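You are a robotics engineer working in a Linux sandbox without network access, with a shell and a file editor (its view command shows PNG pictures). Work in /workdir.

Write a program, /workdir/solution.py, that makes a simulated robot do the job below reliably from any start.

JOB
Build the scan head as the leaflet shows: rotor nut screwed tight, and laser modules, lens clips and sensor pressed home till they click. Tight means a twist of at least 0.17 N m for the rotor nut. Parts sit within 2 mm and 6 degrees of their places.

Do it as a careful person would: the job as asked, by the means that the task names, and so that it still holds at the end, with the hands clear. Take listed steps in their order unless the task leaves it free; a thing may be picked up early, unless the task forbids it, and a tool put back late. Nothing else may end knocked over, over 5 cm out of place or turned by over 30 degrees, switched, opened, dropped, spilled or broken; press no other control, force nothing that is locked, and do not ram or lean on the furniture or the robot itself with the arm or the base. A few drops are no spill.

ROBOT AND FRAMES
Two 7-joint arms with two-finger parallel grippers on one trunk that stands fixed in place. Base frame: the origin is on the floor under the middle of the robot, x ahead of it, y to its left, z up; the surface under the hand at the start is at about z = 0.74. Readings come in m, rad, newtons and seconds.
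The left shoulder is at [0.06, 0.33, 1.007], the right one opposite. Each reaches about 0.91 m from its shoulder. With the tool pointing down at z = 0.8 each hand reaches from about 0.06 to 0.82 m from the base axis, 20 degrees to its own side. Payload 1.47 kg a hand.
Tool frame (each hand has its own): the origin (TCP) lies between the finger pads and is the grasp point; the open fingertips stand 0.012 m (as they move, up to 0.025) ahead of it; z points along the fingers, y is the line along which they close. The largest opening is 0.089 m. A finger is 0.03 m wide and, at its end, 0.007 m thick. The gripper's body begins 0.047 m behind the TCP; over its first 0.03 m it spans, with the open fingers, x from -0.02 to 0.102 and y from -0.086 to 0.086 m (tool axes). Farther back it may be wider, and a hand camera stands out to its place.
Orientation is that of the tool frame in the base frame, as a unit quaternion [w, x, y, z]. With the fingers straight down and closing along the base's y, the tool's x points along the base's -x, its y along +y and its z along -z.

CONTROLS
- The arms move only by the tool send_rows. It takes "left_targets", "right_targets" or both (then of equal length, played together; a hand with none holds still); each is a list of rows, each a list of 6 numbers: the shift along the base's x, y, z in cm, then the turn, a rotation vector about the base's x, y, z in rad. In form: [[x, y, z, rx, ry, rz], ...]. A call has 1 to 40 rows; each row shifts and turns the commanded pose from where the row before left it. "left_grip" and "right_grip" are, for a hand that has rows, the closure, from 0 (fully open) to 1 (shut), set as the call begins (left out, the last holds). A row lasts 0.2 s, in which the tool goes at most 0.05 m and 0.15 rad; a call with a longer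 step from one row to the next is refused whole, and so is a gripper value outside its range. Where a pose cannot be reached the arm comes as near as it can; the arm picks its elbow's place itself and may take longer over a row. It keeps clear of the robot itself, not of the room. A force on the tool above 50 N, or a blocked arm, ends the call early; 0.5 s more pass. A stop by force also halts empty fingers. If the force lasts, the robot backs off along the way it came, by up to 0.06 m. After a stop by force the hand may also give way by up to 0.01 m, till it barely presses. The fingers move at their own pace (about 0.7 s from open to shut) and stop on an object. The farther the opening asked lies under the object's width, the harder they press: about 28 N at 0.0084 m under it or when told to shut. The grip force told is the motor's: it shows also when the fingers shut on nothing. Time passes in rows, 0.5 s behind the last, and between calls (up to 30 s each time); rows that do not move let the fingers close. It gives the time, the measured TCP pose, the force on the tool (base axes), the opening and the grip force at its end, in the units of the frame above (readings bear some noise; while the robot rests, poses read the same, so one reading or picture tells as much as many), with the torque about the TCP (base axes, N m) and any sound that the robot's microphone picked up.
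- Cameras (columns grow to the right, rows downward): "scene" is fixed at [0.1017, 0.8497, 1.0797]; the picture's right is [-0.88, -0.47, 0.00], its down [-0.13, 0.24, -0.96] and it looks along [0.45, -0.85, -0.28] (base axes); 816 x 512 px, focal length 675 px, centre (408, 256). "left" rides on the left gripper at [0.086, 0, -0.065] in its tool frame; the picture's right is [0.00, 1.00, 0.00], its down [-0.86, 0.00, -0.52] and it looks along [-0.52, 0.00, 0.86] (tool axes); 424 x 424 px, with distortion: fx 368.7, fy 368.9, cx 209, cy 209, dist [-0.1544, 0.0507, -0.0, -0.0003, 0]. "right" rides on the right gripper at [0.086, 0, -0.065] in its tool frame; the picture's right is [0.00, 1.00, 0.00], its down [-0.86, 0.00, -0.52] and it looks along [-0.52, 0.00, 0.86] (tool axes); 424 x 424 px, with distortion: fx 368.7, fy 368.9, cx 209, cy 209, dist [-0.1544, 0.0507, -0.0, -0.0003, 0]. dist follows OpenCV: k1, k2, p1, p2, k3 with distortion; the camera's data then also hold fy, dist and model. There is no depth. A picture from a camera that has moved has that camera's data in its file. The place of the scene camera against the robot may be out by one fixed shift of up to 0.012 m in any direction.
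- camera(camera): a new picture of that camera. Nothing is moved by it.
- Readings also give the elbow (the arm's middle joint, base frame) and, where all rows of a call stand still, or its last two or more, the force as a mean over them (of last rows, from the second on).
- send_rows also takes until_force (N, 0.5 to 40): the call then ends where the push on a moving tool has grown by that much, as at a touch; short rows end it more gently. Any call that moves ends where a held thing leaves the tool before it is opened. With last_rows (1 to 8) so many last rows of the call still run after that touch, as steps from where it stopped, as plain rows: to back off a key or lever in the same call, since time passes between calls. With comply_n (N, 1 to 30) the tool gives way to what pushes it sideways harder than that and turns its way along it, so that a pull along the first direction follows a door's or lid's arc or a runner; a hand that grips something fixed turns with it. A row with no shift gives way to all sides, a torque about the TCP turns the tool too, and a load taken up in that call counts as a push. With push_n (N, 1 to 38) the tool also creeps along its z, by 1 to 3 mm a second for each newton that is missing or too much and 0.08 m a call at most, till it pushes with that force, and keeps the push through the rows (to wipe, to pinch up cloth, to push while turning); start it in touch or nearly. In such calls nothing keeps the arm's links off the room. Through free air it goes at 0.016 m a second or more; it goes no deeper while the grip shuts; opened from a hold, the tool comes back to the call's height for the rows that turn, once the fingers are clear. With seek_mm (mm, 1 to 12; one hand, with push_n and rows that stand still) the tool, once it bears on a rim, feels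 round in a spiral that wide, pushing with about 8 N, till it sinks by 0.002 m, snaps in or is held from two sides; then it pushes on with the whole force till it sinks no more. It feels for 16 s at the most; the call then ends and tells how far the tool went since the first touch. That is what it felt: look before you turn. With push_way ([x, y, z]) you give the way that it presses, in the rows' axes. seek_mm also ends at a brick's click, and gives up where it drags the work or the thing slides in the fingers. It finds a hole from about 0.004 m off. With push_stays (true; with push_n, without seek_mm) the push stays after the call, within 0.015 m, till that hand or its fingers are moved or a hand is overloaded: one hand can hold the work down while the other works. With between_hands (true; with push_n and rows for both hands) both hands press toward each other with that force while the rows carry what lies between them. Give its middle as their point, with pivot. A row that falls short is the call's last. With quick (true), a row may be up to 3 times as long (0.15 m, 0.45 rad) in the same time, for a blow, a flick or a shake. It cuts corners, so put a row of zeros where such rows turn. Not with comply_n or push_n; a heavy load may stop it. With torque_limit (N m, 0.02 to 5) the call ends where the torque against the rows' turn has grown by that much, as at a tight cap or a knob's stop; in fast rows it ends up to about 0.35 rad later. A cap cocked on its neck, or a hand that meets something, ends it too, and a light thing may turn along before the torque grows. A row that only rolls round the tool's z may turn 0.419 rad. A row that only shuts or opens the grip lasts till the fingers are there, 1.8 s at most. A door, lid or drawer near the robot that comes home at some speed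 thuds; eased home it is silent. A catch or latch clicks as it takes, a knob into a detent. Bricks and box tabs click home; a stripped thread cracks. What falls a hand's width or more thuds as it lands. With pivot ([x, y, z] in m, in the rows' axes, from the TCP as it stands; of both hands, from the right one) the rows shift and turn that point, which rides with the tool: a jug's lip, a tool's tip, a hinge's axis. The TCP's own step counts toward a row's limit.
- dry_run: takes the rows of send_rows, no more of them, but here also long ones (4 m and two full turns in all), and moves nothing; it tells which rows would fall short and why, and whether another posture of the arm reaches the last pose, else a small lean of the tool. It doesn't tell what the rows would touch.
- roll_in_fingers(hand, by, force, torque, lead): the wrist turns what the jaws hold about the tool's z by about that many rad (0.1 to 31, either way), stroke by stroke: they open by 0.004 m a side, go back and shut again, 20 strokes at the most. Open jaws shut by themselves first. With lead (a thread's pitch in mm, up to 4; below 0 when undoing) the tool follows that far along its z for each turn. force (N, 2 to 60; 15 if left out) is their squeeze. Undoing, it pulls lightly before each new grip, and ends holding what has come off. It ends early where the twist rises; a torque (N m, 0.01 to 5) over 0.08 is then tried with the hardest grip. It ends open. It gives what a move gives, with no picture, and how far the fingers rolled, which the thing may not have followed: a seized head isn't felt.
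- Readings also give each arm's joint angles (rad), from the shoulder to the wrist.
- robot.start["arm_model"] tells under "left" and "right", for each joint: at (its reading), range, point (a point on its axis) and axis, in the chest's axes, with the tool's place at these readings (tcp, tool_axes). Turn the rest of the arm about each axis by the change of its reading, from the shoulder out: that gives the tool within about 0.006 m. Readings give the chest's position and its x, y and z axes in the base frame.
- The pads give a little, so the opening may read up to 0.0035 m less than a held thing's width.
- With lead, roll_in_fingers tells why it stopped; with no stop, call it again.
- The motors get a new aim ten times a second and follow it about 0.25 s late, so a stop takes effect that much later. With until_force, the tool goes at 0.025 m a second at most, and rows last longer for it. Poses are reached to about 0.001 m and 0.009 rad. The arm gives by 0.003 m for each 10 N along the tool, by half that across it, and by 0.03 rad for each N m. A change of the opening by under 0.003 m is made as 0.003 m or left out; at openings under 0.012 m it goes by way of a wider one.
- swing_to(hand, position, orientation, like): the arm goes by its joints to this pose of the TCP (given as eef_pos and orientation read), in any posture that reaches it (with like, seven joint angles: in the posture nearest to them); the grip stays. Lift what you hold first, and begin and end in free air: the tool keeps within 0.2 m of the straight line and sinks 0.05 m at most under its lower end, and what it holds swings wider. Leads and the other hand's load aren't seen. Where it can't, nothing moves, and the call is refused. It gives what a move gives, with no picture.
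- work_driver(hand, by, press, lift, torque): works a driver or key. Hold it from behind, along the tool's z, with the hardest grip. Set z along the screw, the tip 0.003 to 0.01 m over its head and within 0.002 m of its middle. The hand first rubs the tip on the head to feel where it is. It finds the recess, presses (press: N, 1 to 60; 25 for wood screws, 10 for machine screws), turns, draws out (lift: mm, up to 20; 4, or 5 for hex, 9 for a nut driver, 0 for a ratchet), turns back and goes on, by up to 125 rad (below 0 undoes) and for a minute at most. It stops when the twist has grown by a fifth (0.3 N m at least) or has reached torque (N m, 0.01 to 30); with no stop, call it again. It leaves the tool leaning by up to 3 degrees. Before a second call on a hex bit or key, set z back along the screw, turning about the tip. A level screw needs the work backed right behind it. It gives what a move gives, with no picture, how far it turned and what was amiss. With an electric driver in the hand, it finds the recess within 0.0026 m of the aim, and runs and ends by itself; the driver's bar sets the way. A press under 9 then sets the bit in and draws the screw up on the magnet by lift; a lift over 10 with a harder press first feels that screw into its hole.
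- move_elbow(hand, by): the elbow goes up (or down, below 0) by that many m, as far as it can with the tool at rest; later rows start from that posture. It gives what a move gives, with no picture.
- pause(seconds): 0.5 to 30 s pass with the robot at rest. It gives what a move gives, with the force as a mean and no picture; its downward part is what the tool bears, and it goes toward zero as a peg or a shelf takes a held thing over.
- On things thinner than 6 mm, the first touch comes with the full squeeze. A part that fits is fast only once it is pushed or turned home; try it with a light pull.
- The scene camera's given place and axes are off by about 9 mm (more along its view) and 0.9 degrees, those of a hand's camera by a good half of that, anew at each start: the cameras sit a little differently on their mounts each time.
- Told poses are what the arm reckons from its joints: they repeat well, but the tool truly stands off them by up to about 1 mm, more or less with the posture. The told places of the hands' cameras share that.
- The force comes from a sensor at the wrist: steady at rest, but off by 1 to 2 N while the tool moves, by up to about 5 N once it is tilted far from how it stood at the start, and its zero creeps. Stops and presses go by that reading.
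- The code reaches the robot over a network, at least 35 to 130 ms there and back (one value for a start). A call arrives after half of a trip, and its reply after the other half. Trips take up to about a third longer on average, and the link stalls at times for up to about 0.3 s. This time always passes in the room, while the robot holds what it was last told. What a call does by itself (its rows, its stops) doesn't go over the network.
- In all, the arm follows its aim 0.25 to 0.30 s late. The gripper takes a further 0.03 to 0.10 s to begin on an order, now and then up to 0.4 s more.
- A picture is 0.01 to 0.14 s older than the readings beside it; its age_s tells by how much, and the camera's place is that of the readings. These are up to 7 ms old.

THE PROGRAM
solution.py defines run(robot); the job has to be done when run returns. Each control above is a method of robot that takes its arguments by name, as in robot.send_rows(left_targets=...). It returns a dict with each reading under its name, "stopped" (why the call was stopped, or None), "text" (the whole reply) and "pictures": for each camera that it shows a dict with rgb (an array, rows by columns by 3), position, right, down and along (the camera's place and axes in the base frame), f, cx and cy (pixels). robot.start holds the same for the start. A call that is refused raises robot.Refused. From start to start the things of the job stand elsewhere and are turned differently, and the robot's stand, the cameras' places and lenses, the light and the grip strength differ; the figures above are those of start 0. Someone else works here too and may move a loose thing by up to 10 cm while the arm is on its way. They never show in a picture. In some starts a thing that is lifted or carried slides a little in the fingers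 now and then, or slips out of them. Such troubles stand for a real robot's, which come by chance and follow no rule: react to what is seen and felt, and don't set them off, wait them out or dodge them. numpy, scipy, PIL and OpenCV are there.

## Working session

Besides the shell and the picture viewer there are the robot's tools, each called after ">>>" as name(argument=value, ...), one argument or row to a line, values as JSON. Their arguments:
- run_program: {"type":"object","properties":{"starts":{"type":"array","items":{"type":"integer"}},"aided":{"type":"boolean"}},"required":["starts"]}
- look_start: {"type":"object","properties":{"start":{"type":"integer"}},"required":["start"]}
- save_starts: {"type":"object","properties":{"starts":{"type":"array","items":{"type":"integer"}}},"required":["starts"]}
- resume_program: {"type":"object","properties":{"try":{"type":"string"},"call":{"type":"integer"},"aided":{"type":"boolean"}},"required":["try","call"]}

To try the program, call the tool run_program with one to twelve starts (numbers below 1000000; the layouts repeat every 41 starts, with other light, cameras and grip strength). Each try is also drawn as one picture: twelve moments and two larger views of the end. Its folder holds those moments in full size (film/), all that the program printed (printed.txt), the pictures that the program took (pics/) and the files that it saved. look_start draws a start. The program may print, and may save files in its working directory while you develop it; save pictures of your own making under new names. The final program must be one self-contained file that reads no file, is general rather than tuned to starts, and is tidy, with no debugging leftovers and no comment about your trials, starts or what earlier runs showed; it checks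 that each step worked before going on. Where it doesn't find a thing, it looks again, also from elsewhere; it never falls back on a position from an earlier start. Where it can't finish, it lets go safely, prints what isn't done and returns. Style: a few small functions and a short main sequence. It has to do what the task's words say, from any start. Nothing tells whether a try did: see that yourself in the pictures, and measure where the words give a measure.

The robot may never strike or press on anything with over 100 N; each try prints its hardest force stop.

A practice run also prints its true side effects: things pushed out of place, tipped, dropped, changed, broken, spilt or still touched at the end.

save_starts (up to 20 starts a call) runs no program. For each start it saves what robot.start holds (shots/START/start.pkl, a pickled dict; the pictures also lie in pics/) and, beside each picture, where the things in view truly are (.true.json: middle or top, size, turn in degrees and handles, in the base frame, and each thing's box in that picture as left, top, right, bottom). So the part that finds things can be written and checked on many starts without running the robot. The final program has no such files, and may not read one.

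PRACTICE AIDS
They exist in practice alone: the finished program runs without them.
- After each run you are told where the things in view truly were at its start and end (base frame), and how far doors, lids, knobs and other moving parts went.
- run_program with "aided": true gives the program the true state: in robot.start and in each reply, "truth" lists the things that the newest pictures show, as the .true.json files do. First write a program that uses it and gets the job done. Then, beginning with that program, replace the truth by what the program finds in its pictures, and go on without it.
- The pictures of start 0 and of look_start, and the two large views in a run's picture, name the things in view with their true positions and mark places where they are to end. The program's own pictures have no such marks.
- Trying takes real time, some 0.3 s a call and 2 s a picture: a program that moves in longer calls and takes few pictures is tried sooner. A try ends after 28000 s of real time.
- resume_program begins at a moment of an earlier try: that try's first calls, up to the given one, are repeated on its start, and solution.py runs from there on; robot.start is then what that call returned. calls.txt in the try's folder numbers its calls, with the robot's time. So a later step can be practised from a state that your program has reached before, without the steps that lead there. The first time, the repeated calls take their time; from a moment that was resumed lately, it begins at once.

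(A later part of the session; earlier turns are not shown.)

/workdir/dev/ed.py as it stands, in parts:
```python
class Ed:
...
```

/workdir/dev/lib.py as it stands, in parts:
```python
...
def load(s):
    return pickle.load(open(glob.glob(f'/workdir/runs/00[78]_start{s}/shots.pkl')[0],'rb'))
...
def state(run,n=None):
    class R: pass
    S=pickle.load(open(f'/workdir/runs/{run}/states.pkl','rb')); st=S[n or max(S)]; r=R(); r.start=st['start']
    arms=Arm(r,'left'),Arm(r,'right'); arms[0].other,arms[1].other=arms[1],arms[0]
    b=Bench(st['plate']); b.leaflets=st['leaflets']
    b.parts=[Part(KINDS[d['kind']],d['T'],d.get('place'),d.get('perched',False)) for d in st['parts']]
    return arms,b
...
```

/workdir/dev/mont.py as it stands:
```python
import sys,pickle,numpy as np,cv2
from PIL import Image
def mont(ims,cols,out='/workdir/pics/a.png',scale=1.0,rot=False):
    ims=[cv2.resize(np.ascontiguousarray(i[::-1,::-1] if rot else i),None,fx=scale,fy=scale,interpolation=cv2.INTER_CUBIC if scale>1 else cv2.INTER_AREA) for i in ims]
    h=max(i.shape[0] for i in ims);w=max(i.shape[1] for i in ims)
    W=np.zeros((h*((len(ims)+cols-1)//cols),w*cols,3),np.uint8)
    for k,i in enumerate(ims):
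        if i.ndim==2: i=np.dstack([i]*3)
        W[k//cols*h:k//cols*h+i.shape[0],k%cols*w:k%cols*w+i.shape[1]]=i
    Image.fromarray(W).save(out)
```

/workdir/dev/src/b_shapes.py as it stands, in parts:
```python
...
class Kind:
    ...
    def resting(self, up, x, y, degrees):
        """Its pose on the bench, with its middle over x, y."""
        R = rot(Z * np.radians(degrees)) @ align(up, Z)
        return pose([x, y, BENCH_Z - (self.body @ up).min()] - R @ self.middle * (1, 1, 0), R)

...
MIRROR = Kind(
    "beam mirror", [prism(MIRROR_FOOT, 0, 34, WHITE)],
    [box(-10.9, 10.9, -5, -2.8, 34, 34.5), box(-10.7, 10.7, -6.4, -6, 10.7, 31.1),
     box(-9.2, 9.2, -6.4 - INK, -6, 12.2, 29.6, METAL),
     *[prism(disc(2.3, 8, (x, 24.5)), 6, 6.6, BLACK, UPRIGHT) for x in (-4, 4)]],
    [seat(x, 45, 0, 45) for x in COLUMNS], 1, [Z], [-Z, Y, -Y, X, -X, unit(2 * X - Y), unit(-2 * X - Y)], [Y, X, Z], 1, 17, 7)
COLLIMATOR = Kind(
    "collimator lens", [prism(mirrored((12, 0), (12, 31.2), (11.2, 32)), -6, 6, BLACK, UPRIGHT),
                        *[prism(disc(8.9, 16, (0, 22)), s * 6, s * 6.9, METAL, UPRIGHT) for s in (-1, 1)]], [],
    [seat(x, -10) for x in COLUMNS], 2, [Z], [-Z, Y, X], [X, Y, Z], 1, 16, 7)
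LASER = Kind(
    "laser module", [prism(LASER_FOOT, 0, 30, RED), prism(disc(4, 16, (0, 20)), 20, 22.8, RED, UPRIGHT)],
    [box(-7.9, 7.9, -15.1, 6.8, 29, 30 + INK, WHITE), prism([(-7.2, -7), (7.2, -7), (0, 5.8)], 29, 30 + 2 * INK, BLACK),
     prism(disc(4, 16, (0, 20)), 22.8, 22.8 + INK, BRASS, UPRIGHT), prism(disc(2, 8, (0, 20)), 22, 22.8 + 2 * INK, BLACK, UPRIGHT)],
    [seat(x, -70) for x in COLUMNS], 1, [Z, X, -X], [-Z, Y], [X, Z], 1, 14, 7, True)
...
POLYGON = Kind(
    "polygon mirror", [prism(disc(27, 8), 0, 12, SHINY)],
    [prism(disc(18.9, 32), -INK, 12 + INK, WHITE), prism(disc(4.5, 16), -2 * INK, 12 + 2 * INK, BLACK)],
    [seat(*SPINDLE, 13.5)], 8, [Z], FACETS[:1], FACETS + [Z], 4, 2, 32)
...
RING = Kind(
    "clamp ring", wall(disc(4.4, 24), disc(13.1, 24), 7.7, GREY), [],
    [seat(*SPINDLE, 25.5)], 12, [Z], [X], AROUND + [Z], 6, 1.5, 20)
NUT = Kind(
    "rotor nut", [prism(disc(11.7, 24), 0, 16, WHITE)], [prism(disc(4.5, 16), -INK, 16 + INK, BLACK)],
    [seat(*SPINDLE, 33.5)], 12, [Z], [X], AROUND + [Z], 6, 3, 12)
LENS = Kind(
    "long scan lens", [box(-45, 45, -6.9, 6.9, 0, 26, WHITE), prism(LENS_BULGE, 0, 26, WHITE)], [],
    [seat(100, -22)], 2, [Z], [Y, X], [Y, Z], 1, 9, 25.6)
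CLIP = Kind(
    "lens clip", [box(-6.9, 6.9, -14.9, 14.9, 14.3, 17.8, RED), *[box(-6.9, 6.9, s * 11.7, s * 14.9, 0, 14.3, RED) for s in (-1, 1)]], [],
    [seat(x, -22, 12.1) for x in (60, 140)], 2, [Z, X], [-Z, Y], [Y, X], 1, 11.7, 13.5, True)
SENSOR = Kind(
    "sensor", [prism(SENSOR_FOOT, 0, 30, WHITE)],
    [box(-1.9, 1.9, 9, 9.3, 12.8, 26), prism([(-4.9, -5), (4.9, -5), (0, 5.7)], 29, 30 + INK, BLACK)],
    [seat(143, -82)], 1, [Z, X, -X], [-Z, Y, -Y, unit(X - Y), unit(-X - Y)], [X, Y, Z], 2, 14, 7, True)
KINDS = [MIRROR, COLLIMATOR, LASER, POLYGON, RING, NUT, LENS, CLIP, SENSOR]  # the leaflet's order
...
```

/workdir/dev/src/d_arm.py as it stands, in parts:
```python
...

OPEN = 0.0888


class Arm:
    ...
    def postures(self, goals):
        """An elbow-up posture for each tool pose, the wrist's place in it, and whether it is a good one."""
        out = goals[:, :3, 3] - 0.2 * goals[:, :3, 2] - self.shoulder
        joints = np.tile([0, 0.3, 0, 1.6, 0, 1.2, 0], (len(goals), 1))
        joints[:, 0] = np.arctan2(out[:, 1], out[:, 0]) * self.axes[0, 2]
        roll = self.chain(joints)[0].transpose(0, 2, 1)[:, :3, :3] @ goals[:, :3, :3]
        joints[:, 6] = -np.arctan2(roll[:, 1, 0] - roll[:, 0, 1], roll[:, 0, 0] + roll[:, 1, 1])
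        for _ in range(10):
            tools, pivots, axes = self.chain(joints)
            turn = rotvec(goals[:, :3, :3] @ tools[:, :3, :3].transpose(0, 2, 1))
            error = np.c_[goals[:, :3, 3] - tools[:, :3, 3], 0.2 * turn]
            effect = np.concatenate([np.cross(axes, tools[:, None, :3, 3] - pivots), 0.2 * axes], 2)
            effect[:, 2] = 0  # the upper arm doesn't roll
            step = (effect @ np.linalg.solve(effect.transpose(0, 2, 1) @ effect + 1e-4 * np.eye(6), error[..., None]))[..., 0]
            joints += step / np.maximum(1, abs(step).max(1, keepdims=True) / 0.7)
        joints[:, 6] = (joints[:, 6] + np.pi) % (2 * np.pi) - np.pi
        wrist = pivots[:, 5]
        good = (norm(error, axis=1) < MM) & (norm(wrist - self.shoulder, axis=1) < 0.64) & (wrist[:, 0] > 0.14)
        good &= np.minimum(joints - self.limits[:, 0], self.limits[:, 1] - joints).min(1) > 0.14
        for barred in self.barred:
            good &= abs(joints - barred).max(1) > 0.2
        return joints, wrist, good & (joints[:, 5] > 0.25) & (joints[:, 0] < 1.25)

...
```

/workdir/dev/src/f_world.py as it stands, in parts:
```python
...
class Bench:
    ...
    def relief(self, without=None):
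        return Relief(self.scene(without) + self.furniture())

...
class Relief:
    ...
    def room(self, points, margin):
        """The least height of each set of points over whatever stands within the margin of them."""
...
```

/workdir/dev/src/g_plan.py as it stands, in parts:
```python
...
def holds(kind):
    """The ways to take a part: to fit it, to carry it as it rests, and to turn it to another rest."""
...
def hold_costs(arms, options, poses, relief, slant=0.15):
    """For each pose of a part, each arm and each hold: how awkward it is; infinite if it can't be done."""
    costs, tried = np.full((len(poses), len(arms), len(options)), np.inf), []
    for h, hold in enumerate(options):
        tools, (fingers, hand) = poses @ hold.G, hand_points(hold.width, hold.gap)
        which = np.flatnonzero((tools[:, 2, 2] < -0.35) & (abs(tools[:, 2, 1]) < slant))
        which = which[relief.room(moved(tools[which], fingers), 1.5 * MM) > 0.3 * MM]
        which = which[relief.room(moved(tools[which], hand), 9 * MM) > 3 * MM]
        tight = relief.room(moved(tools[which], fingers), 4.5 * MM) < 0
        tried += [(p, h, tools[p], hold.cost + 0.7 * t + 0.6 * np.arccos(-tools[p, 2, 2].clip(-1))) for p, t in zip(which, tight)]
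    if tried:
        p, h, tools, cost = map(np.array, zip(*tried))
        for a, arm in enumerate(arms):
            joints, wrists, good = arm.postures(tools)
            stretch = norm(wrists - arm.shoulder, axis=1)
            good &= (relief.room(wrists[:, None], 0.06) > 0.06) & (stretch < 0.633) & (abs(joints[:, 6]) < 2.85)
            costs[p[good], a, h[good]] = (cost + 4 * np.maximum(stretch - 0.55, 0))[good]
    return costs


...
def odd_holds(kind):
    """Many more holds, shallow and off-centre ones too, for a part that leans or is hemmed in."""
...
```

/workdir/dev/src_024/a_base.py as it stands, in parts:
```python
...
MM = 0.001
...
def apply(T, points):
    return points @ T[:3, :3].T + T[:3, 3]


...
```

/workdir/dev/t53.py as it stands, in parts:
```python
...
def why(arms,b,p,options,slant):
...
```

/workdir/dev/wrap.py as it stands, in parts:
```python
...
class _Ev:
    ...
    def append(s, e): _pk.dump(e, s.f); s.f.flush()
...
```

```bash
cd /workdir/dev; cat src/e_find.py; cat t16.py; cat t53.py; cat lib.py | head -120; ls /workdir/shots | wc -l; ls /workdir; free -m; nproc
```

```text
# ---------------------------------------------------------------- telling parts apart

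CELL = 3 * MM
GRID = np.stack(np.meshgrid(np.arange(0.1, 1.1, CELL), np.arange(-0.85, 0.75, CELL), BENCH_Z, indexing="ij"), -1)[:, :, 0]


def contrast(rgb, bench):
    return np.log((rgb + 25) / (bench + 25))


def morph(image, how, across, along):
    return cv2.morphologyEx(image, how, np.ones((int(along / CELL) | 1, int(across / CELL) | 1), np.uint8))


def find_plate(views):
    """The plate's rough pose, by matching its picture from above."""
    def pattern(green, shown):
        logs = np.log(green + 20) * shown
        return np.float32(logs - shown * cv2.GaussianBlur(logs, (0, 0), 5) / (cv2.GaussianBlur(shown, (0, 0), 5) + 1e-3))

    span, top = np.arange(-70, 71) * CELL, GRID + Z * PLATE_THICKNESS
    seen = sum(pattern(sample(v.rgb, v.project(top))[..., 1], 1.0 * v.shows(top, v.open)) for v in views)
    rays = unit(np.stack(np.meshgrid(span, span, -5, indexing="ij"), -1).reshape(-1, 3))
    green = cast(5 * Z, rays, [(BASE_PLATE, np.eye(4))])[1][:, 1].reshape(len(span), -1)
    drawn, tries = pattern(cv2.GaussianBlur(green, (0, 0), 0.7), np.ones_like(green)), []
    for degrees in np.arange(-120.0, -59, 2):
        turned = cv2.warpAffine(drawn, cv2.getRotationMatrix2D((70, 70), degrees, 1), drawn.shape)
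        scores = cv2.filter2D(seen, -1, turned, borderType=cv2.BORDER_CONSTANT)
        tries.append((scores.max(), pose(top.reshape(-1, 3)[scores.argmax()]) @ spin(degrees)))
    return max(tries, key=lambda t: t[0])[1]


def find_leaflet(views, plate):
    """The pose of the leaflet's stand behind the plate: where a pale sheet is paler than its surround."""
    slope = np.array([0, 0.5, 0.866])
    inside, outside = (np.array(
        [X * x + slope * gap for gap in gaps for x in np.linspace(-0.2, 0.2, 15)]
        + [X * side * (0.21 - gap) + slope * up for gap in gaps for side in (-1, 1) for up in np.linspace(0.02, 0.2, 8)])
        for gaps in ((0.006, 0.012), (-0.004, -0.010)))
    poses = np.array([plate @ seat(x, y, 0, degrees) for x in range(-132, 133, 6)
                      for y in range(220, 300, 4) for degrees in range(-16, 17, 2)])
    scores = 0
    for view in views:
        pale = np.clip(contrast(view.rgb, view.bench)[..., 1] / 0.4, 0, 1).astype(np.float32)
        a, b = ((poses[:, :3, :3] @ (points - Z * 0.011).T + poses[:, :3, 3:]).transpose(0, 2, 1)
                for points in (inside, outside))
        shown = view.shows(a, view.open) & view.shows(b, view.open)
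        scores += ((sample(pale, view.project(a)) - sample(pale, view.project(b))) * shown).sum(1)
    return poses[scores.argmax()]


def blots(view, scene):
    """Spots on the bench that show whole and that nothing in the scene explains, each with its colour, the largest first."""
    shown, inside = (view.shows(GRID, cv2.erode(mask, np.ones((size, size), np.uint8)))
                     for mask, size in ((view.clear_of(scene), 7), (view.open, 13)))
    red, green, blue = np.moveaxis(contrast(sample(view.rgb, view.project(GRID)), view.bench), -1, 0) * shown
    bare = cv2.blur(1.0 * shown * (abs(green) < 0.35), (31, 31)) / (cv2.blur(1.0 * shown, (31, 31)) + 0.05)
    found, gloss = [], np.maximum(blue - np.maximum(green, 0), 0) / 2
    for material, image, least in ((WHITE, green, 0.25), (RED, red - green + gloss, 0.45), (BLACK, -red, 0.38)):
        lines = np.maximum(morph(image, cv2.MORPH_OPEN, 0, 0.13), morph(image, cv2.MORPH_OPEN, 0.13, 0))  # tape, seams
        mask = morph(np.uint8((image - lines.clip(0) > least) & (bare > 0.4)), cv2.MORPH_CLOSE, 0.008, 0.008)
        _, labels, stats, _ = cv2.connectedComponentsWithStats(mask)
        fatness = cv2.GaussianBlur(np.float32(mask), (0, 0), 3)
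        for label in set(np.flatnonzero((stats[:, 4] > 7) & (stats[:, 4] < 600))) - set(labels[~inside]):
            own = fatness * (labels == label)
            fattest, middle = GRID[own > 0.7 * own.max()].mean(0), GRID[labels == label].mean(0)
            for spot in [fattest, middle][:1 + (norm(middle - fattest) > 0.01)]:
                ray = view.eye - spot
                found.append((stats[label, 4], spot + ray / ray[2] * 0.014, material))
    return [blot[1:] for blot in sorted(found, key=lambda blot: -blot[0])]


RESTING = spread(4, 0.6, 0.4, 12)


def square(reach, step):
    span = step * np.arange(-round(reach / step), round(reach / step) + 1)
    return np.stack(np.meshgrid(span, span, 0), -1)[:, :, 0]


def sliding(view, model, T, shifts, heed=None):
    """How well a picture bears out a model's edges, for each shift of its pose; heed weights the pixels."""
    points, across, hue, shiny = view.edges(model, T, [])
    if len(points) < 5:
        return np.zeros(shifts.shape[:-1], np.float32)
    pixels = view.project(apply(T, points)[:, None] + shifts.reshape(-1, 3))
    ways = unit(across @ T[:3, :3].T @ view.T[:3, :2])[:, :, None] * hue[:, None]
    rises = (sample(view.slopes(norm(T[:3, 3] - view.eye)), pixels) @ np.float32(ways.reshape(-1, 6, 1)))[..., 0]
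    scores = np.clip(np.where(shiny, abs(rises), rises), -0.5, 1) - 0.4
    return (scores if heed is None else (scores + 0.1) * sample(heed, pixels)).sum(0).reshape(shifts.shape[:-1])


@dataclass
class Guess:
    kind: Kind
    T: np.ndarray
    evidence: float


def best_shift(kind, T, shifts, scores):
    return Guess(kind, pose(shifts.reshape(-1, 3)[scores.argmax()]) @ T, scores.max())


def distinct(guesses, within, most):
    """The best guesses that differ from each other."""
    kept = []
    for guess in sorted(guesses, key=lambda guess: -guess.evidence):
        if len(kept) < most and not any(g.kind is guess.kind and g.kind.alike(g.T, guess.T, within) for g in kept):
            kept.append(guess)
    return kept


def weighed(guess, view, others):
    """A guess at a resting part, fitted to one more picture, with what that adds to the evidence."""
    reach = round(3.6 * MM * view.f / norm(view.eye - guess.T[:3, 3]))
    found = fit(guess.kind.model, guess.T, [view], others, RESTING, (reach, reach / 2 + 1, 2, 2))
    return Guess(guess.kind, found.T, guess.evidence + found.evidence)


def guesses(view, spot, kinds, others, fallen):
    """What may rest on the bench at a spot, the likeliest first."""
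    shifts = square(0.016, 1.8 * MM)
    rough = [best_shift(kind, T, shifts, sliding(view, kind.coarse, T, shifts))
             for kind in kinds for T in kind.lies(*spot[:2], fallen)]
    least = max(0.4 * max(guess.evidence for guess in rough), 1)
    rough = distinct([guess for guess in rough if guess.evidence > least], 6 * MM, 10)
    priors = [Guess(g.kind, g.T, -0.6 * (max(g.kind.rests @ g.T[2, :3]) < 0.9)) for g in rough]
    return distinct([weighed(guess, view, others) for guess in priors], 4 * MM, 4)


def unexplained(view, scene, furniture):
    """1 for the pixels clear of the furniture and of all edges of the scene, 0 for the others."""
    free = np.float32(view.clear_of(furniture))
    for model, T in scene:
        u, v = np.clip(view.project(apply(T, model.points)) + 0.5, 0, view.SIZE - 1).astype(int).T
        free[v, u] = 0
    return cv2.erode(free, np.ones((5, 5), np.uint8))


def fallen_poses(views, kind, spot, reach, scene, furniture):
    """Fits of a part that lies anyhow and on anything near a spot, from pictures of several sides; the best first."""
    step = max(reach / 36, 1.5 * MM)
    level = square(reach, step)
    shifts = level + np.arange(-0.022, 0.039, 0.004)[:, None, None, None] * Z
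    prepared, rough = [], []
    for view in views:  # a shift up or down shows as a level one does
        rays = spot + shifts - view.eye
        same = (view.eye - spot + rays * (spot - view.eye)[2] / rays[..., 2:] - level[0, 0]) / step
        prepared.append((view, unexplained(view, scene, furniture), same[..., :2].reshape(len(shifts), -1, 2)))
    for T in kind.lies(*spot[:2], True):
        T = pose(spot - apply(T, kind.middle)) @ T
        scores = sum(sample(sliding(view, kind.coarse, T, level, heed), same) for view, heed, same in prepared)
        rough.append(best_shift(kind, T, shifts, scores))
    fits = [fit(kind.model, guess.T, views, scene, spread(5, 5, 12, 12), (8, 6, 4, 3, 2, 2, 2))
            for guess in distinct(rough, 6 * MM, 16)]
    return sorted(fits, key=lambda found: -found.evidence)
from lib import *
class R: pass
tot=0
for run in sys.argv[1:]:
    S=pickle.load(open(f'/workdir/runs/{run}/states.pkl','rb')); st=S[min(S)]; r=R(); r.start=st['start']
    arms=Arm(r,'left'),Arm(r,'right'); b=Bench(st['plate']); b.leaflets=st['leaflets']; b.parts=[Part(KINDS[d['kind']],d['T']) for d in st['parts']]
    out=[]; t=time.time()
    for k in KINDS:
        for _ in k.seats:
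            L=sorted(b.loose(k), key=lambda p: norm(p.middle - b.plate[:3, 3]) - p.T[2, 2])
            if not L: out.append('none'); continue
            p=L[0]; seq=''
            for i in range(7):
                s=next_step(arms,b,p)
                if not s: seq+='X'; break
                p.T=s.goal; u=s.goal[2,:3]; seq+='xyz'[abs(u).argmax()] if u.sum()>0 else 'XYZ'[abs(u).argmax()]
                if s.place is not None: p.place=s.place; break
            if len(seq)>1: out.append(k.name[:4]+':'+seq)
    print(run,out,round(time.time()-t),flush=True)
from lib import *
def why(arms,b,p,options,slant):
    relief=b.relief(p); cnt={}
    for hold in options:
        T=p.T@hold.G; f,h=hand_points(hold.width,hold.gap)
        if not (T[2,2]<-.35 and abs(T[2,1])<slant): continue
        if relief.room(apply(T,f),1.5*MM)<=.3*MM: r='fingers'
        elif relief.room(apply(T,h),9*MM)<=3*MM: r='hand'
        else:
            r=[]
            for arm in arms:
                j,w,good=arm.postures(T[None]); j=j[0]; w=w[0]; err=norm(arm.chain(j[None])[0][0][:3,3]-T[:3,3]); s=norm(w-arm.shoulder)
                lim=np.minimum(j-arm.limits[:,0],arm.limits[:,1]-j)
                r.append('far' if s>.633 or err>MM else 'wx' if w[0]<=.14 else f'lim{lim.argmin()+1}' if lim.min()<=.14 else 'j6' if j[5]<=.25 else 'j1' if j[0]>=1.25 else 'j7' if abs(j[6])>=2.85 else 'wrist' if relief.room(w[None,None],.06)[0]<=.06 else 'OK')
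            r='/'.join(r)
        cnt[r]=cnt.get(r,0)+1
    return cnt
if __name__=='__main__':
  ims=[]
  for run,n,kind,at in (('026_start41',None,CLIP,(.258,-.315)),('026_start37',300,LASER,(.742,.249)),('026_start37',440,POLYGON,(.747,-.313)),('026_start33',560,CLIP,(.403,-.392))):
    S=pickle.load(open(f'/workdir/runs/{run}/states.pkl','rb')); n=max(k for k in S if k<=(n or 9999)); arms,b=state(run,n); p=min(b.loose(kind),key=lambda p:norm(p.middle[:2]-at))
    print(run,p.middle,apply(inv(b.plate),p.middle),p.T[2,:3],why(arms,b,p,holds(kind),.15),why(arms,b,p,odd_holds(kind),.7))
    r=b.relief(); im=cv2.applyColorMap((np.clip((r.maps[0]-BENCH_Z)/0.06,0,1)**0.6*255).astype('u1'),cv2.COLORMAP_VIRIDIS)[...,::-1]
    u,v=r.cells(p.middle); ims.append(cv2.resize(np.ascontiguousarray(im[v-85:v+85,u-85:u+85].transpose(1,0,2)[::-1,::-1]),None,fx=2,fy=2,interpolation=0))
  mont(ims,4)
import glob,pickle,time,sys,os
exec(''.join(open(f).read() for f in sorted(glob.glob('/workdir/dev/src/[a-y]_*.py'))))
from mont import mont
np.set_printoptions(precision=2,suppress=True,linewidth=180)
def load(s):
    return pickle.load(open(glob.glob(f'/workdir/runs/00[78]_start{s}/shots.pkl')[0],'rb'))
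def draw(v,scene,z=2,win=None,colour=(0,255,255)):
    im=cv2.resize(np.clip(v.rgb,0,255).astype('u1'),None,fx=z,fy=z,interpolation=cv2.INTER_CUBIC)
    for i,(m,T) in enumerate(scene):
        P=apply(T,v.edges(m,T,scene[:i]+scene[i+1:])[0])
        for u in (v.project(P)+0.5)*z-0.5: cv2.circle(im,tuple(np.round(u*16).astype(int)),10,colour,-1,cv2.LINE_AA,4)
    if win is not None:
        c=v.project(np.array(win[0])); r=win[1]; im=cv2.getRectSubPix(im,(2*r*z,2*r*z),tuple(map(float,np.round(c*z))))
    return im
def crop(v,model,T,others=(),r=0.034,px=260,dots=True):
    c=v.project(apply(T,model.corners.mean(0))); rp=r*v.f/norm(T[:3,3]-v.eye); z=px/2/rp
    M=np.array([[z,0,px/2-z*c[0]],[0,z,px/2-z*c[1]]]); im=cv2.warpAffine(np.clip(v.rgb,0,255).astype('u1'),M,(px,px),flags=cv2.INTER_CUBIC)
    if dots:
        E=v.edges(model,T,list(others)); _,d,cl=v.match(T,E,2)
        for u,ok in zip(v.project(apply(T,E[0]))@M[:,:2].T+M[:,2],cl*(abs(d)<1)): cv2.circle(im,tuple(np.round(u*16).astype(int).tolist()),18,(0,255,0) if ok>0.6 else (255,255,255) if ok>0.2 else (0,80,255),-1,cv2.LINE_AA,4)
    return im
MODELS={K.name:K.model for K in KINDS}; MODELS['plate']=BASE_PLATE; KIND={K.name:K for K in KINDS}
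def events(run):
    d=glob.glob(f'/workdir/runs/{run:03d}_*' if isinstance(run,int) else f'/workdir/runs/{run}')[0]; f=open(d+'/events.pkl','rb'); E=[]
    try:
        while True: E.append(pickle.load(f))
    except (EOFError,pickle.UnpicklingError): pass
    return E[0] if isinstance(E[0],list) else E
def view_of(E,f):
    p=next(e for e in E if e['call']=='camera' and e['n']==f['pic'])['pic']
    v=View(p,f['width'],inv(f['told'])@f['cam']); return v,[(MODELS[n],T) for n,T in f['others']]
def mm(A,B):
    o=offset(A,B); return np.r_[o[:3]*1e3,np.degrees(o[3:])]
def pic_view(E,n):
    e=next(e for e in E if e['call']=='camera' and e['n']==n); a=e['arm'][0]
    return View(e['pic'],a['width'],a['correction']), e['truth']
def truth_of(tr,name): return [t for t in tr if name in t['name']]
def state(run,n=None):
    class R: pass
    S=pickle.load(open(f'/workdir/runs/{run}/states.pkl','rb')); st=S[n or max(S)]; r=R(); r.start=st['start']
    arms=Arm(r,'left'),Arm(r,'right'); arms[0].other,arms[1].other=arms[1],arms[0]
    b=Bench(st['plate']); b.leaflets=st['leaflets']
    b.parts=[Part(KINDS[d['kind']],d['T'],d.get('place'),d.get('perched',False)) for d in st['parts']]
    return arms,b
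def topview(b,win=(0.25,0.9,-0.5,0.55),z=1.4):
    r=b.relief(); im=cv2.applyColorMap((np.clip((r.maps[0]-BENCH_Z)/0.06,0,1)**0.6*255).astype('u1'),cv2.COLORMAP_VIRIDIS)[...,::-1]
    (u0,v0),(u1,v1)=r.cells(np.array([win[::2],win[1::2]])); im=np.ascontiguousarray(im[v0:v1,u0:u1].transpose(1,0,2)[::-1,::-1]); return cv2.resize(im,None,fx=z,fy=z,interpolation=cv2.INTER_NEAREST)
40
__pycache__
dev
pics
runs
shots
solution.py
start0
               total        used        free      shared  buff/cache   available
Mem:            3984         344        3283          13         593        3640
Swap:              0           0           0
2
```

```bash
cd /workdir; cd dev; . ./env.sh; python - <<'E'
from lib import *
arms,b=state('026_start41')
for a in arms: print(a.side,a.limits.T,a.pivots,a.axes,sep='\n')
E
```

```text
left
[[-3.05 -2.02 -3.05 -0.05 -3.05 -1.66 -3.05]
 [ 3.05  2.06  3.05  3.16  3.05  3.11  3.05]]
[[ 0.06  0.33  1.01]
 [ 0.06  0.33  1.01]
 [-0.01  0.56  1.18]
 [ 0.04  0.55  1.21]
 [ 0.33  0.39  1.31]
 [ 0.33  0.39  1.31]
 [ 0.4   0.34  1.21]]
[[ 0.    0.   -1.  ]
 [ 0.96  0.28  0.  ]
 [ 0.23 -0.77 -0.6 ]
 [ 0.53  0.61 -0.59]
 [-0.81  0.58 -0.11]
 [ 0.59  0.81  0.  ]
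 [-0.   -0.    1.  ]]
right
[[-3.05 -2.02 -3.05 -0.05 -3.05 -1.66 -3.05]
 [ 3.05  2.06  3.05  3.16  3.05  3.11  3.05]]
[[ 0.06 -0.33  1.01]
 [ 0.06 -0.33  1.01]
 [ 0.02 -0.36  1.29]
 [ 0.06 -0.33  1.3 ]
 [ 0.33 -0.11  1.32]
 [ 0.33 -0.11  1.32]
 [ 0.39 -0.06  1.23]]
[[ 0.    0.    1.  ]
 [-0.61  0.79  0.  ]
 [-0.15 -0.12  0.98]
 [-0.63  0.78 -0.  ]
 [ 0.77  0.62 -0.17]
 [-0.63  0.78  0.  ]
 [-0.    0.   -1.  ]]
```

```bash
cd /workdir/dev; . ./env.sh; cat > t54.py <<'E'
from lib import *
import json
L=pickle.load(open('layouts.pkl','rb'))
print(len(L)); s=list(L)[0]; print(L[s][1][0])
P=[]
for s,(T,tr) in L.items():
    for t in tr:
        p=t.get('middle') or t.get('top')
        P.append((p[0],p[1],s,t['name']))
P.sort()
for p in P[:30]: print(p)
print(sorted((round(T[0,3],3),s) for s,(T,tr) in L.items())[:12])
E
python t54.py; ls /workdir/runs | tr '\n' ' '
```

```text
40
{'name': 'collimator lens', 'centre': [0.319, 0.276, 0.756], 'size': [0.024, 0.012, 0.032], 'yaw': -169.0, 'tilt': 0, 'foot_top_z': [0.74, 0.772], 'box': [473, 372, 501, 409]}
003_start5 004_start0 005_start0 006_start0 007_start0 007_start1 008_start10 008_start11 008_start2 008_start3 008_start4 008_start5 008_start6 008_start7 008_start8 008_start9 009_start0 010_start0 011_start0 012_start0 013_start0 014_start0 015_start0 016_start0 017_start0 018_start0 019_start0 020_start1 020_start2 021_start3 021_start4 021_start5 021_start6 021_start7 021_start8 022_start10 022_start11 022_start12 022_start13 022_start14 022_start9 023_start15 023_start16 023_start17 023_start18 023_start19 023_start20 024_start21 024_start22 024_start23 024_start24 024_start25 024_start26 025_start27 025_start28 025_start29 025_start30 025_start31 025_start32 026_start33 026_start34 026_start35 026_start36 026_start37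 026_start38 026_start39 026_start41 026_start42 026_start43 026_start44 026_start45 Traceback (most recent call last):
  File "/workdir/dev/t54.py", line 9, in <module>
    P.append((p[0],p[1],s,t['name']))
              ~^^^
TypeError: 'NoneType' object is not subscriptable
```

```bash
cd /workdir/dev; . ./env.sh; sed -i "s/t.get('middle') or t.get('top')/t['centre']/" t54.py; python t54.py; python - <<'E'
from lib import *
L=pickle.load(open('layouts.pkl','rb'))
import collections
print(collections.Counter(t['name'] for s in L for t in L[s][1]))
print(collections.Counter((t['name'],t['tilt']) for s in L for t in L[s][1]))
for t in L[5][1]: print(t)
E
```

```text
40
{'name': 'collimator lens', 'centre': [0.319, 0.276, 0.756], 'size': [0.024, 0.012, 0.032], 'yaw': -169.0, 'tilt': 0, 'foot_top_z': [0.74, 0.772], 'box': [473, 372, 501, 409]}
(0.24, 0.176, 0, 'collimator lens')
(0.25, -0.026, 0, 'clamp ring')
(0.258, 0.355, 0, 'laser module')
(0.289, -0.193, 0, 'polygon mirror')
(0.319, 0.276, 0, 'collimator lens')
(0.32, 0.193, 19, 'laser module')
(0.322, 0.159, 32, 'beam mirror')
(0.324, 0.095, 30, 'beam mirror')
(0.326, 0.064, 22, 'collimator lens')
(0.33, 0.139, 37, 'collimator lens')
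(0.333, -0.01, 28, 'collimator lens')
(0.334, 0.011, 23, 'collimator lens')
(0.335, -0.257, 3, 'rotor nut')
(0.336, 0.316, 18, 'collimator lens')
(0.337, -0.398, 16, 'rotor nut')
(0.338, -0.139, 29, 'polygon mirror')
(0.338, -0.105, 22, 'polygon mirror')
(0.339, -0.109, 37, 'clamp ring')
(0.339, 0.112, 3, 'beam mirror')
(0.34, -0.185, 6, 'beam mirror')
(0.34, -0.173, 27, 'clamp ring')
(0.34, -0.053, 27, 'collimator lens')
(0.34, -0.008, 18, 'collimator lens')
(0.34, 0.002, 12, 'beam mirror')
(0.342, -0.092, 12, 'long scan lens')
(0.342, 0.107, 33, 'beam mirror')
(0.342, 0.29, 32, 'beam mirror')
(0.343, 0.178, 8, 'collimator lens')
(0.344, 0.348, 0, 'laser module')
(0.345, -0.061, 28, 'collimator lens')
[(np.float64(0.4), 0), (np.float64(0.494), 27), (np.float64(0.494), 37), (np.float64(0.496), 12), (np.float64(0.496), 18), (np.float64(0.496), 28), (np.float64(0.496), 33), (np.float64(0.496), 39), (np.float64(0.498), 8), (np.float64(0.498), 22), (np.float64(0.498), 29), (np.float64(0.5), 3)]
Counter({'collimator lens': 160, 'beam mirror': 160, 'laser module': 160, 'polygon mirror': 40, 'clamp ring': 40, 'long scan lens': 40, 'rotor nut': 40})
Counter({('collimator lens', 0): 160, ('beam mirror', 0): 160, ('laser module', 90): 158, ('polygon mirror', 0): 40, ('clamp ring', 0): 40, ('long scan lens', 0): 40, ('rotor nut', 0): 40, ('laser module', 0): 2})
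{'name': 'collimator lens', 'centre': [0.708, 0.223, 0.756], 'size': [0.024, 0.012, 0.032], 'yaw': 146.0, 'tilt': 0, 'foot_top_z': [0.74, 0.772], 'box': [193, 304, 213, 334]}
{'name': 'beam mirror', 'centre': [0.646, 0.234, 0.757], 'size': [0.028, 0.012, 0.034], 'yaw': 2.0, 'tilt': 0, 'foot_top_z': [0.74, 0.774], 'box': [229, 321, 253, 349]}
{'name': 'collimator lens', 'centre': [0.659, 0.308, 0.756], 'size': [0.024, 0.012, 0.032], 'yaw': -74.0, 'tilt': 0, 'foot_top_z': [0.74, 0.772], 'box': [189, 359, 209, 391]}
{'name': 'beam mirror', 'centre': [0.433, 0.219, 0.757], 'size': [0.028, 0.012, 0.034], 'yaw': 147.0, 'tilt': 0, 'foot_top_z': [0.74, 0.774], 'box': [386, 355, 405, 387]}
{'name': 'collimator lens', 'centre': [0.556, 0.179, 0.756], 'size': [0.024, 0.012, 0.032], 'yaw': 155.0, 'tilt': 0, 'foot_top_z': [0.74, 0.772], 'box': [310, 309, 331, 339]}
{'name': 'beam mirror', 'centre': [0.718, 0.001, 0.757], 'size': [0.028, 0.012, 0.034], 'yaw': 176.0, 'tilt': 0, 'foot_top_z': [0.74, 0.774], 'box': [264, 211, 283, 235]}
{'name': 'collimator lens', 'centre': [0.44, 0.273, 0.756], 'size': [0.024, 0.012, 0.032], 'yaw': -173.0, 'tilt': 0, 'foot_top_z': [0.74, 0.772], 'box': [363, 388, 386, 415]}
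{'name': 'beam mirror', 'centre': [0.734, 0.081, 0.757], 'size': [0.028, 0.012, 0.034], 'yaw': 164.0, 'tilt': 0, 'foot_top_z': [0.74, 0.774], 'box': [229, 238, 249, 265]}
{'name': 'polygon mirror', 'centre': [0.396, -0.233, 0.746], 'size': [0.054, 0.054, 0.012], 'yaw': -171.0, 'tilt': 0, 'foot_top_z': [0.74, 0.752], 'box': [495, 176, 528, 200]}
{'name': 'clamp ring', 'centre': [0.702, -0.184, 0.744], 'size': [0.026, 0.025, 0.008], 'yaw': -128.0, 'tilt': 0, 'foot_top_z': [0.74, 0.748], 'box': [327, 165, 343, 177]}
{'name': 'long scan lens', 'centre': [0.479, -0.262, 0.753], 'size': [0.09, 0.024, 0.026], 'yaw': -115.0, 'tilt': 0, 'foot_top_z': [0.74, 0.766], 'box': [449, 150, 489, 184]}
{'name': 'laser module', 'centre': [0.536, 0.323, 0.75], 'size': [0.02, 0.043, 0.03], 'yaw': -145.0, 'tilt': 90, 'foot_top_z': [0.74, 0.76], 'box': [262, 398, 302, 434]}
{'name': 'laser module', 'centre': [0.398, -0.034, 0.75], 'size': [0.02, 0.043, 0.03], 'yaw': -168.0, 'tilt': 90, 'foot_top_z': [0.74, 0.76], 'box': [464, 245, 494, 268]}
{'name': 'laser module', 'centre': [0.505, 0.227, 0.75], 'size': [0.02, 0.043, 0.03], 'yaw': 154.0, 'tilt': 90, 'foot_top_z': [0.74, 0.76], 'box': [321, 343, 360, 380]}
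{'name': 'laser module', 'centre': [0.389, 0.296, 0.75], 'size': [0.02, 0.043, 0.03], 'yaw': -95.0, 'tilt': 90, 'foot_top_z': [0.74, 0.76], 'box': [390, 413, 427, 456]}
{'name': 'rotor nut', 'centre': [0.698, -0.046, 0.748], 'size': [0.024, 0.024, 0.016], 'yaw': 166.0, 'tilt': 0, 'foot_top_z': [0.74, 0.756], 'box': [294, 205, 309, 220]}
```

```bash
cd /workdir/dev; . ./env.sh; cat > /tmp/e.py <<'E'
from ed import Ed
e=Ed('src/d_arm.py')
e.rep("""        good &= np.minimum(joints - self.limits[:, 0], self.limits[:, 1] - joints).min(1) > 0.14
""","""        good &= (np.minimum(joints - self.limits[:, 0], self.limits[:, 1] - joints) > LEEWAY).all(1)
""")
e.rep("(joints[:, 0] < 1.25)","(joints[:, 0] < 1.4)")
e.rep("""OPEN = 0.0888
""","""OPEN = 0.0888
LEEWAY = (0.14, 0.14, 0.14, 0.06, 0.14, 0.14, 0.14)  # rad that each joint keeps off its limits
""")
e=Ed('src/g_plan.py')
e.rep("""            costs[p[good], a, h[good]] = (cost + 4 * np.maximum(stretch - 0.55, 0))[good]
""","""            cramped = 8 * np.maximum(0.26 - stretch, 0) + 5 * np.maximum(joints[:, 0] - 1.2, 0)
            costs[p[good], a, h[good]] = (cost + cramped + 4 * np.maximum(stretch - 0.55, 0))[good]
""")
E
PYTHONPATH=. python /tmp/e.py; cat > t55.py <<'E'
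# Monte Carlo: any kind, any yaw, at the places where parts were laid out; how often is there no hold?
from lib import *
from t53 import why
import collections
rng=np.random.default_rng(int(sys.argv[1])); runs=sorted(r for r in os.listdir('/workdir/runs') if r[:3] in('023','024','025','026'))[int(sys.argv[1])::2]
cnt=collections.Counter(); bad=[]
for run in runs:
    try: S=pickle.load(open(f'/workdir/runs/{run}/states.pkl','rb'))
    except Exception as e: continue
    arms,b=state(run,min(S))
    for p in list(b.parts):
        if p.place is not None: continue
        m=p.middle; edge=m[0]>0.66 or m[0]<0.36 or abs(apply(inv(b.plate),m)[0])>0.3
        old=p.kind,p.T
        for rep in range(4 if edge else 1):
            side=apply(inv(b.plate),m)[0]>0.05
            k=rng.choice([POLYGON,RING,NUT,LENS,CLIP,CLIP,SENSOR] if side else [MIRROR,COLLIMATOR,LASER]) if rep else old[0]
            if k.radius>old[0].radius+0.004: k=old[0]
            p.kind=k; p.T=k.resting(k.rests[-1],*m[:2],rng.uniform(0,360))
            r=b.relief(p)
            if r.room(apply(p.T,k.outline)[None],3*MM)[0]<-1e-4: cnt['overlap']+=1; continue
            if np.isfinite(hold_costs(arms,holds(k),p.T[None],r)).any(): cnt['hold']+=1; continue
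            n=np.isfinite(hold_costs(arms,odd_holds(k),p.T[None],r,0.7)).sum()
            cnt['odd' if n else 'none']+=1
            print(run,k.name,m[:2],apply(inv(b.plate),m)[:2],'odd',n,why(arms,b,p,odd_holds(k),.7) if n<8 else '',flush=True)
            bad.append((run,b.parts.index(p),KINDS.index(k),p.T,n))
        p.kind,p.T=old
print(cnt); pickle.dump(bad,open(f'cache/nohold{sys.argv[1]}.pkl','wb'))
E
(python t55.py 0 > /tmp/o0 2>&1 & python t55.py 1 > /tmp/o1 2>&1; wait); cat /tmp/o0 /tmp/o1 | cut -c1-260
```

```text
023_start15 beam mirror [ 0.78 -0.09] [0.02 0.18] odd 36 
023_start17 collimator lens [0.82 0.17] [-0.19  0.22] odd 19 
024_start25 beam mirror [0.81 0.3 ] [-0.27  0.21] odd 32 
025_start31 laser module [0.84 0.35] [-0.32  0.29] odd 0 {'hand': 398, 'fingers': 201, 'far/far': 20}
025_start31 collimator lens [0.84 0.35] [-0.32  0.29] odd 0 {'hand': 422, 'far/far': 128, 'fingers': 138}
025_start31 laser module [0.84 0.35] [-0.32  0.29] odd 8 
026_start37 laser module [0.74 0.25] [-0.27  0.24] odd 31 
026_start37 lens clip [ 0.75 -0.31] [0.29 0.25] odd 6 {'hand': 151, 'fingers': 190, 'far/OK': 6, 'far/far': 9}
026_start39 lens clip [ 0.48 -0.5 ] [ 0.33 -0.01] odd 26 
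026_start39 lens clip [ 0.48 -0.5 ] [ 0.33 -0.01] odd 9 
Counter({'hold': 648, 'odd': 8, 'none': 2})
023_start20 clamp ring [ 0.75 -0.07] [0.05 0.15] odd 22 
023_start20 lens clip [ 0.79 -0.2 ] [0.18 0.19] odd 0 {'fingers': 254, 'hand': 75, 'far/far': 27}
023_start20 clamp ring [ 0.8  -0.31] [0.29 0.2 ] odd 2 {'hand': 54, 'fingers': 1738, 'far/j6': 4, 'far/far': 24, 'far/lim7': 2, 'far/OK': 2}
023_start20 lens clip [ 0.8  -0.31] [0.29 0.2 ] odd 0 {'fingers': 268, 'hand': 79, 'far/far': 9}
024_start24 laser module [0.9  0.23] [-0.25  0.3 ] odd 1 {'far/far': 263, 'hand': 156, 'fingers': 199, 'OK/far': 1}
024_start24 laser module [0.9  0.23] [-0.25  0.3 ] odd 0 {'far/far': 266, 'hand': 151, 'fingers': 199, 'j6/far': 3}
024_start24 beam mirror [0.9  0.23] [-0.25  0.3 ] odd 2 {'far/far': 318, 'fingers': 128, 'hand': 178, 'OK/far': 2, 'j6/far': 28, 'j7/far': 2}
025_start28 laser module [0.75 0.23] [-0.3   0.25] odd 10 
025_start28 laser module [0.75 0.23] [-0.3   0.25] odd 14 
025_start28 laser module [0.75 0.23] [-0.3   0.25] odd 11 
025_start28 laser module [0.75 0.23] [-0.3   0.25] odd 6 {'hand': 205, 'fingers': 379, 'j6/far': 19, 'OK/far': 6, 'far/far': 10}
025_start28 lens clip [ 0.69 -0.37] [0.3  0.19] odd 21 
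025_start30 clamp ring [ 0.78 -0.22] [0.2  0.28] odd 26 
025_start30 clamp ring [ 0.78 -0.22] [0.2  0.28] odd 27 
025_start30 clamp ring [ 0.78 -0.22] [0.2  0.28] odd 27 
025_start30 clamp ring [ 0.78 -0.22] [0.2  0.28] odd 27 
026_start36 clamp ring [ 0.77 -0.25] [0.08 0.17] odd 48 
026_start36 lens clip [ 0.77 -0.46] [0.29 0.17] odd 0 {'hand': 64, 'fingers': 190, 'far/far': 102}
026_start41 laser module [0.7 0.3] [-0.22  0.3 ] odd 46 
026_start41 sensor [ 0.63 -0.24] [0.32 0.23] odd 6 {'hand': 238, 'fingers': 468, 'far/OK': 6}
026_start45 clamp ring [ 0.7  -0.02] [0.05 0.15] odd 79 
026_start45 laser module [0.82 0.25] [-0.22  0.27] odd 19 
Counter({'hold': 657, 'odd': 18, 'overlap': 12, 'none': 4})
```

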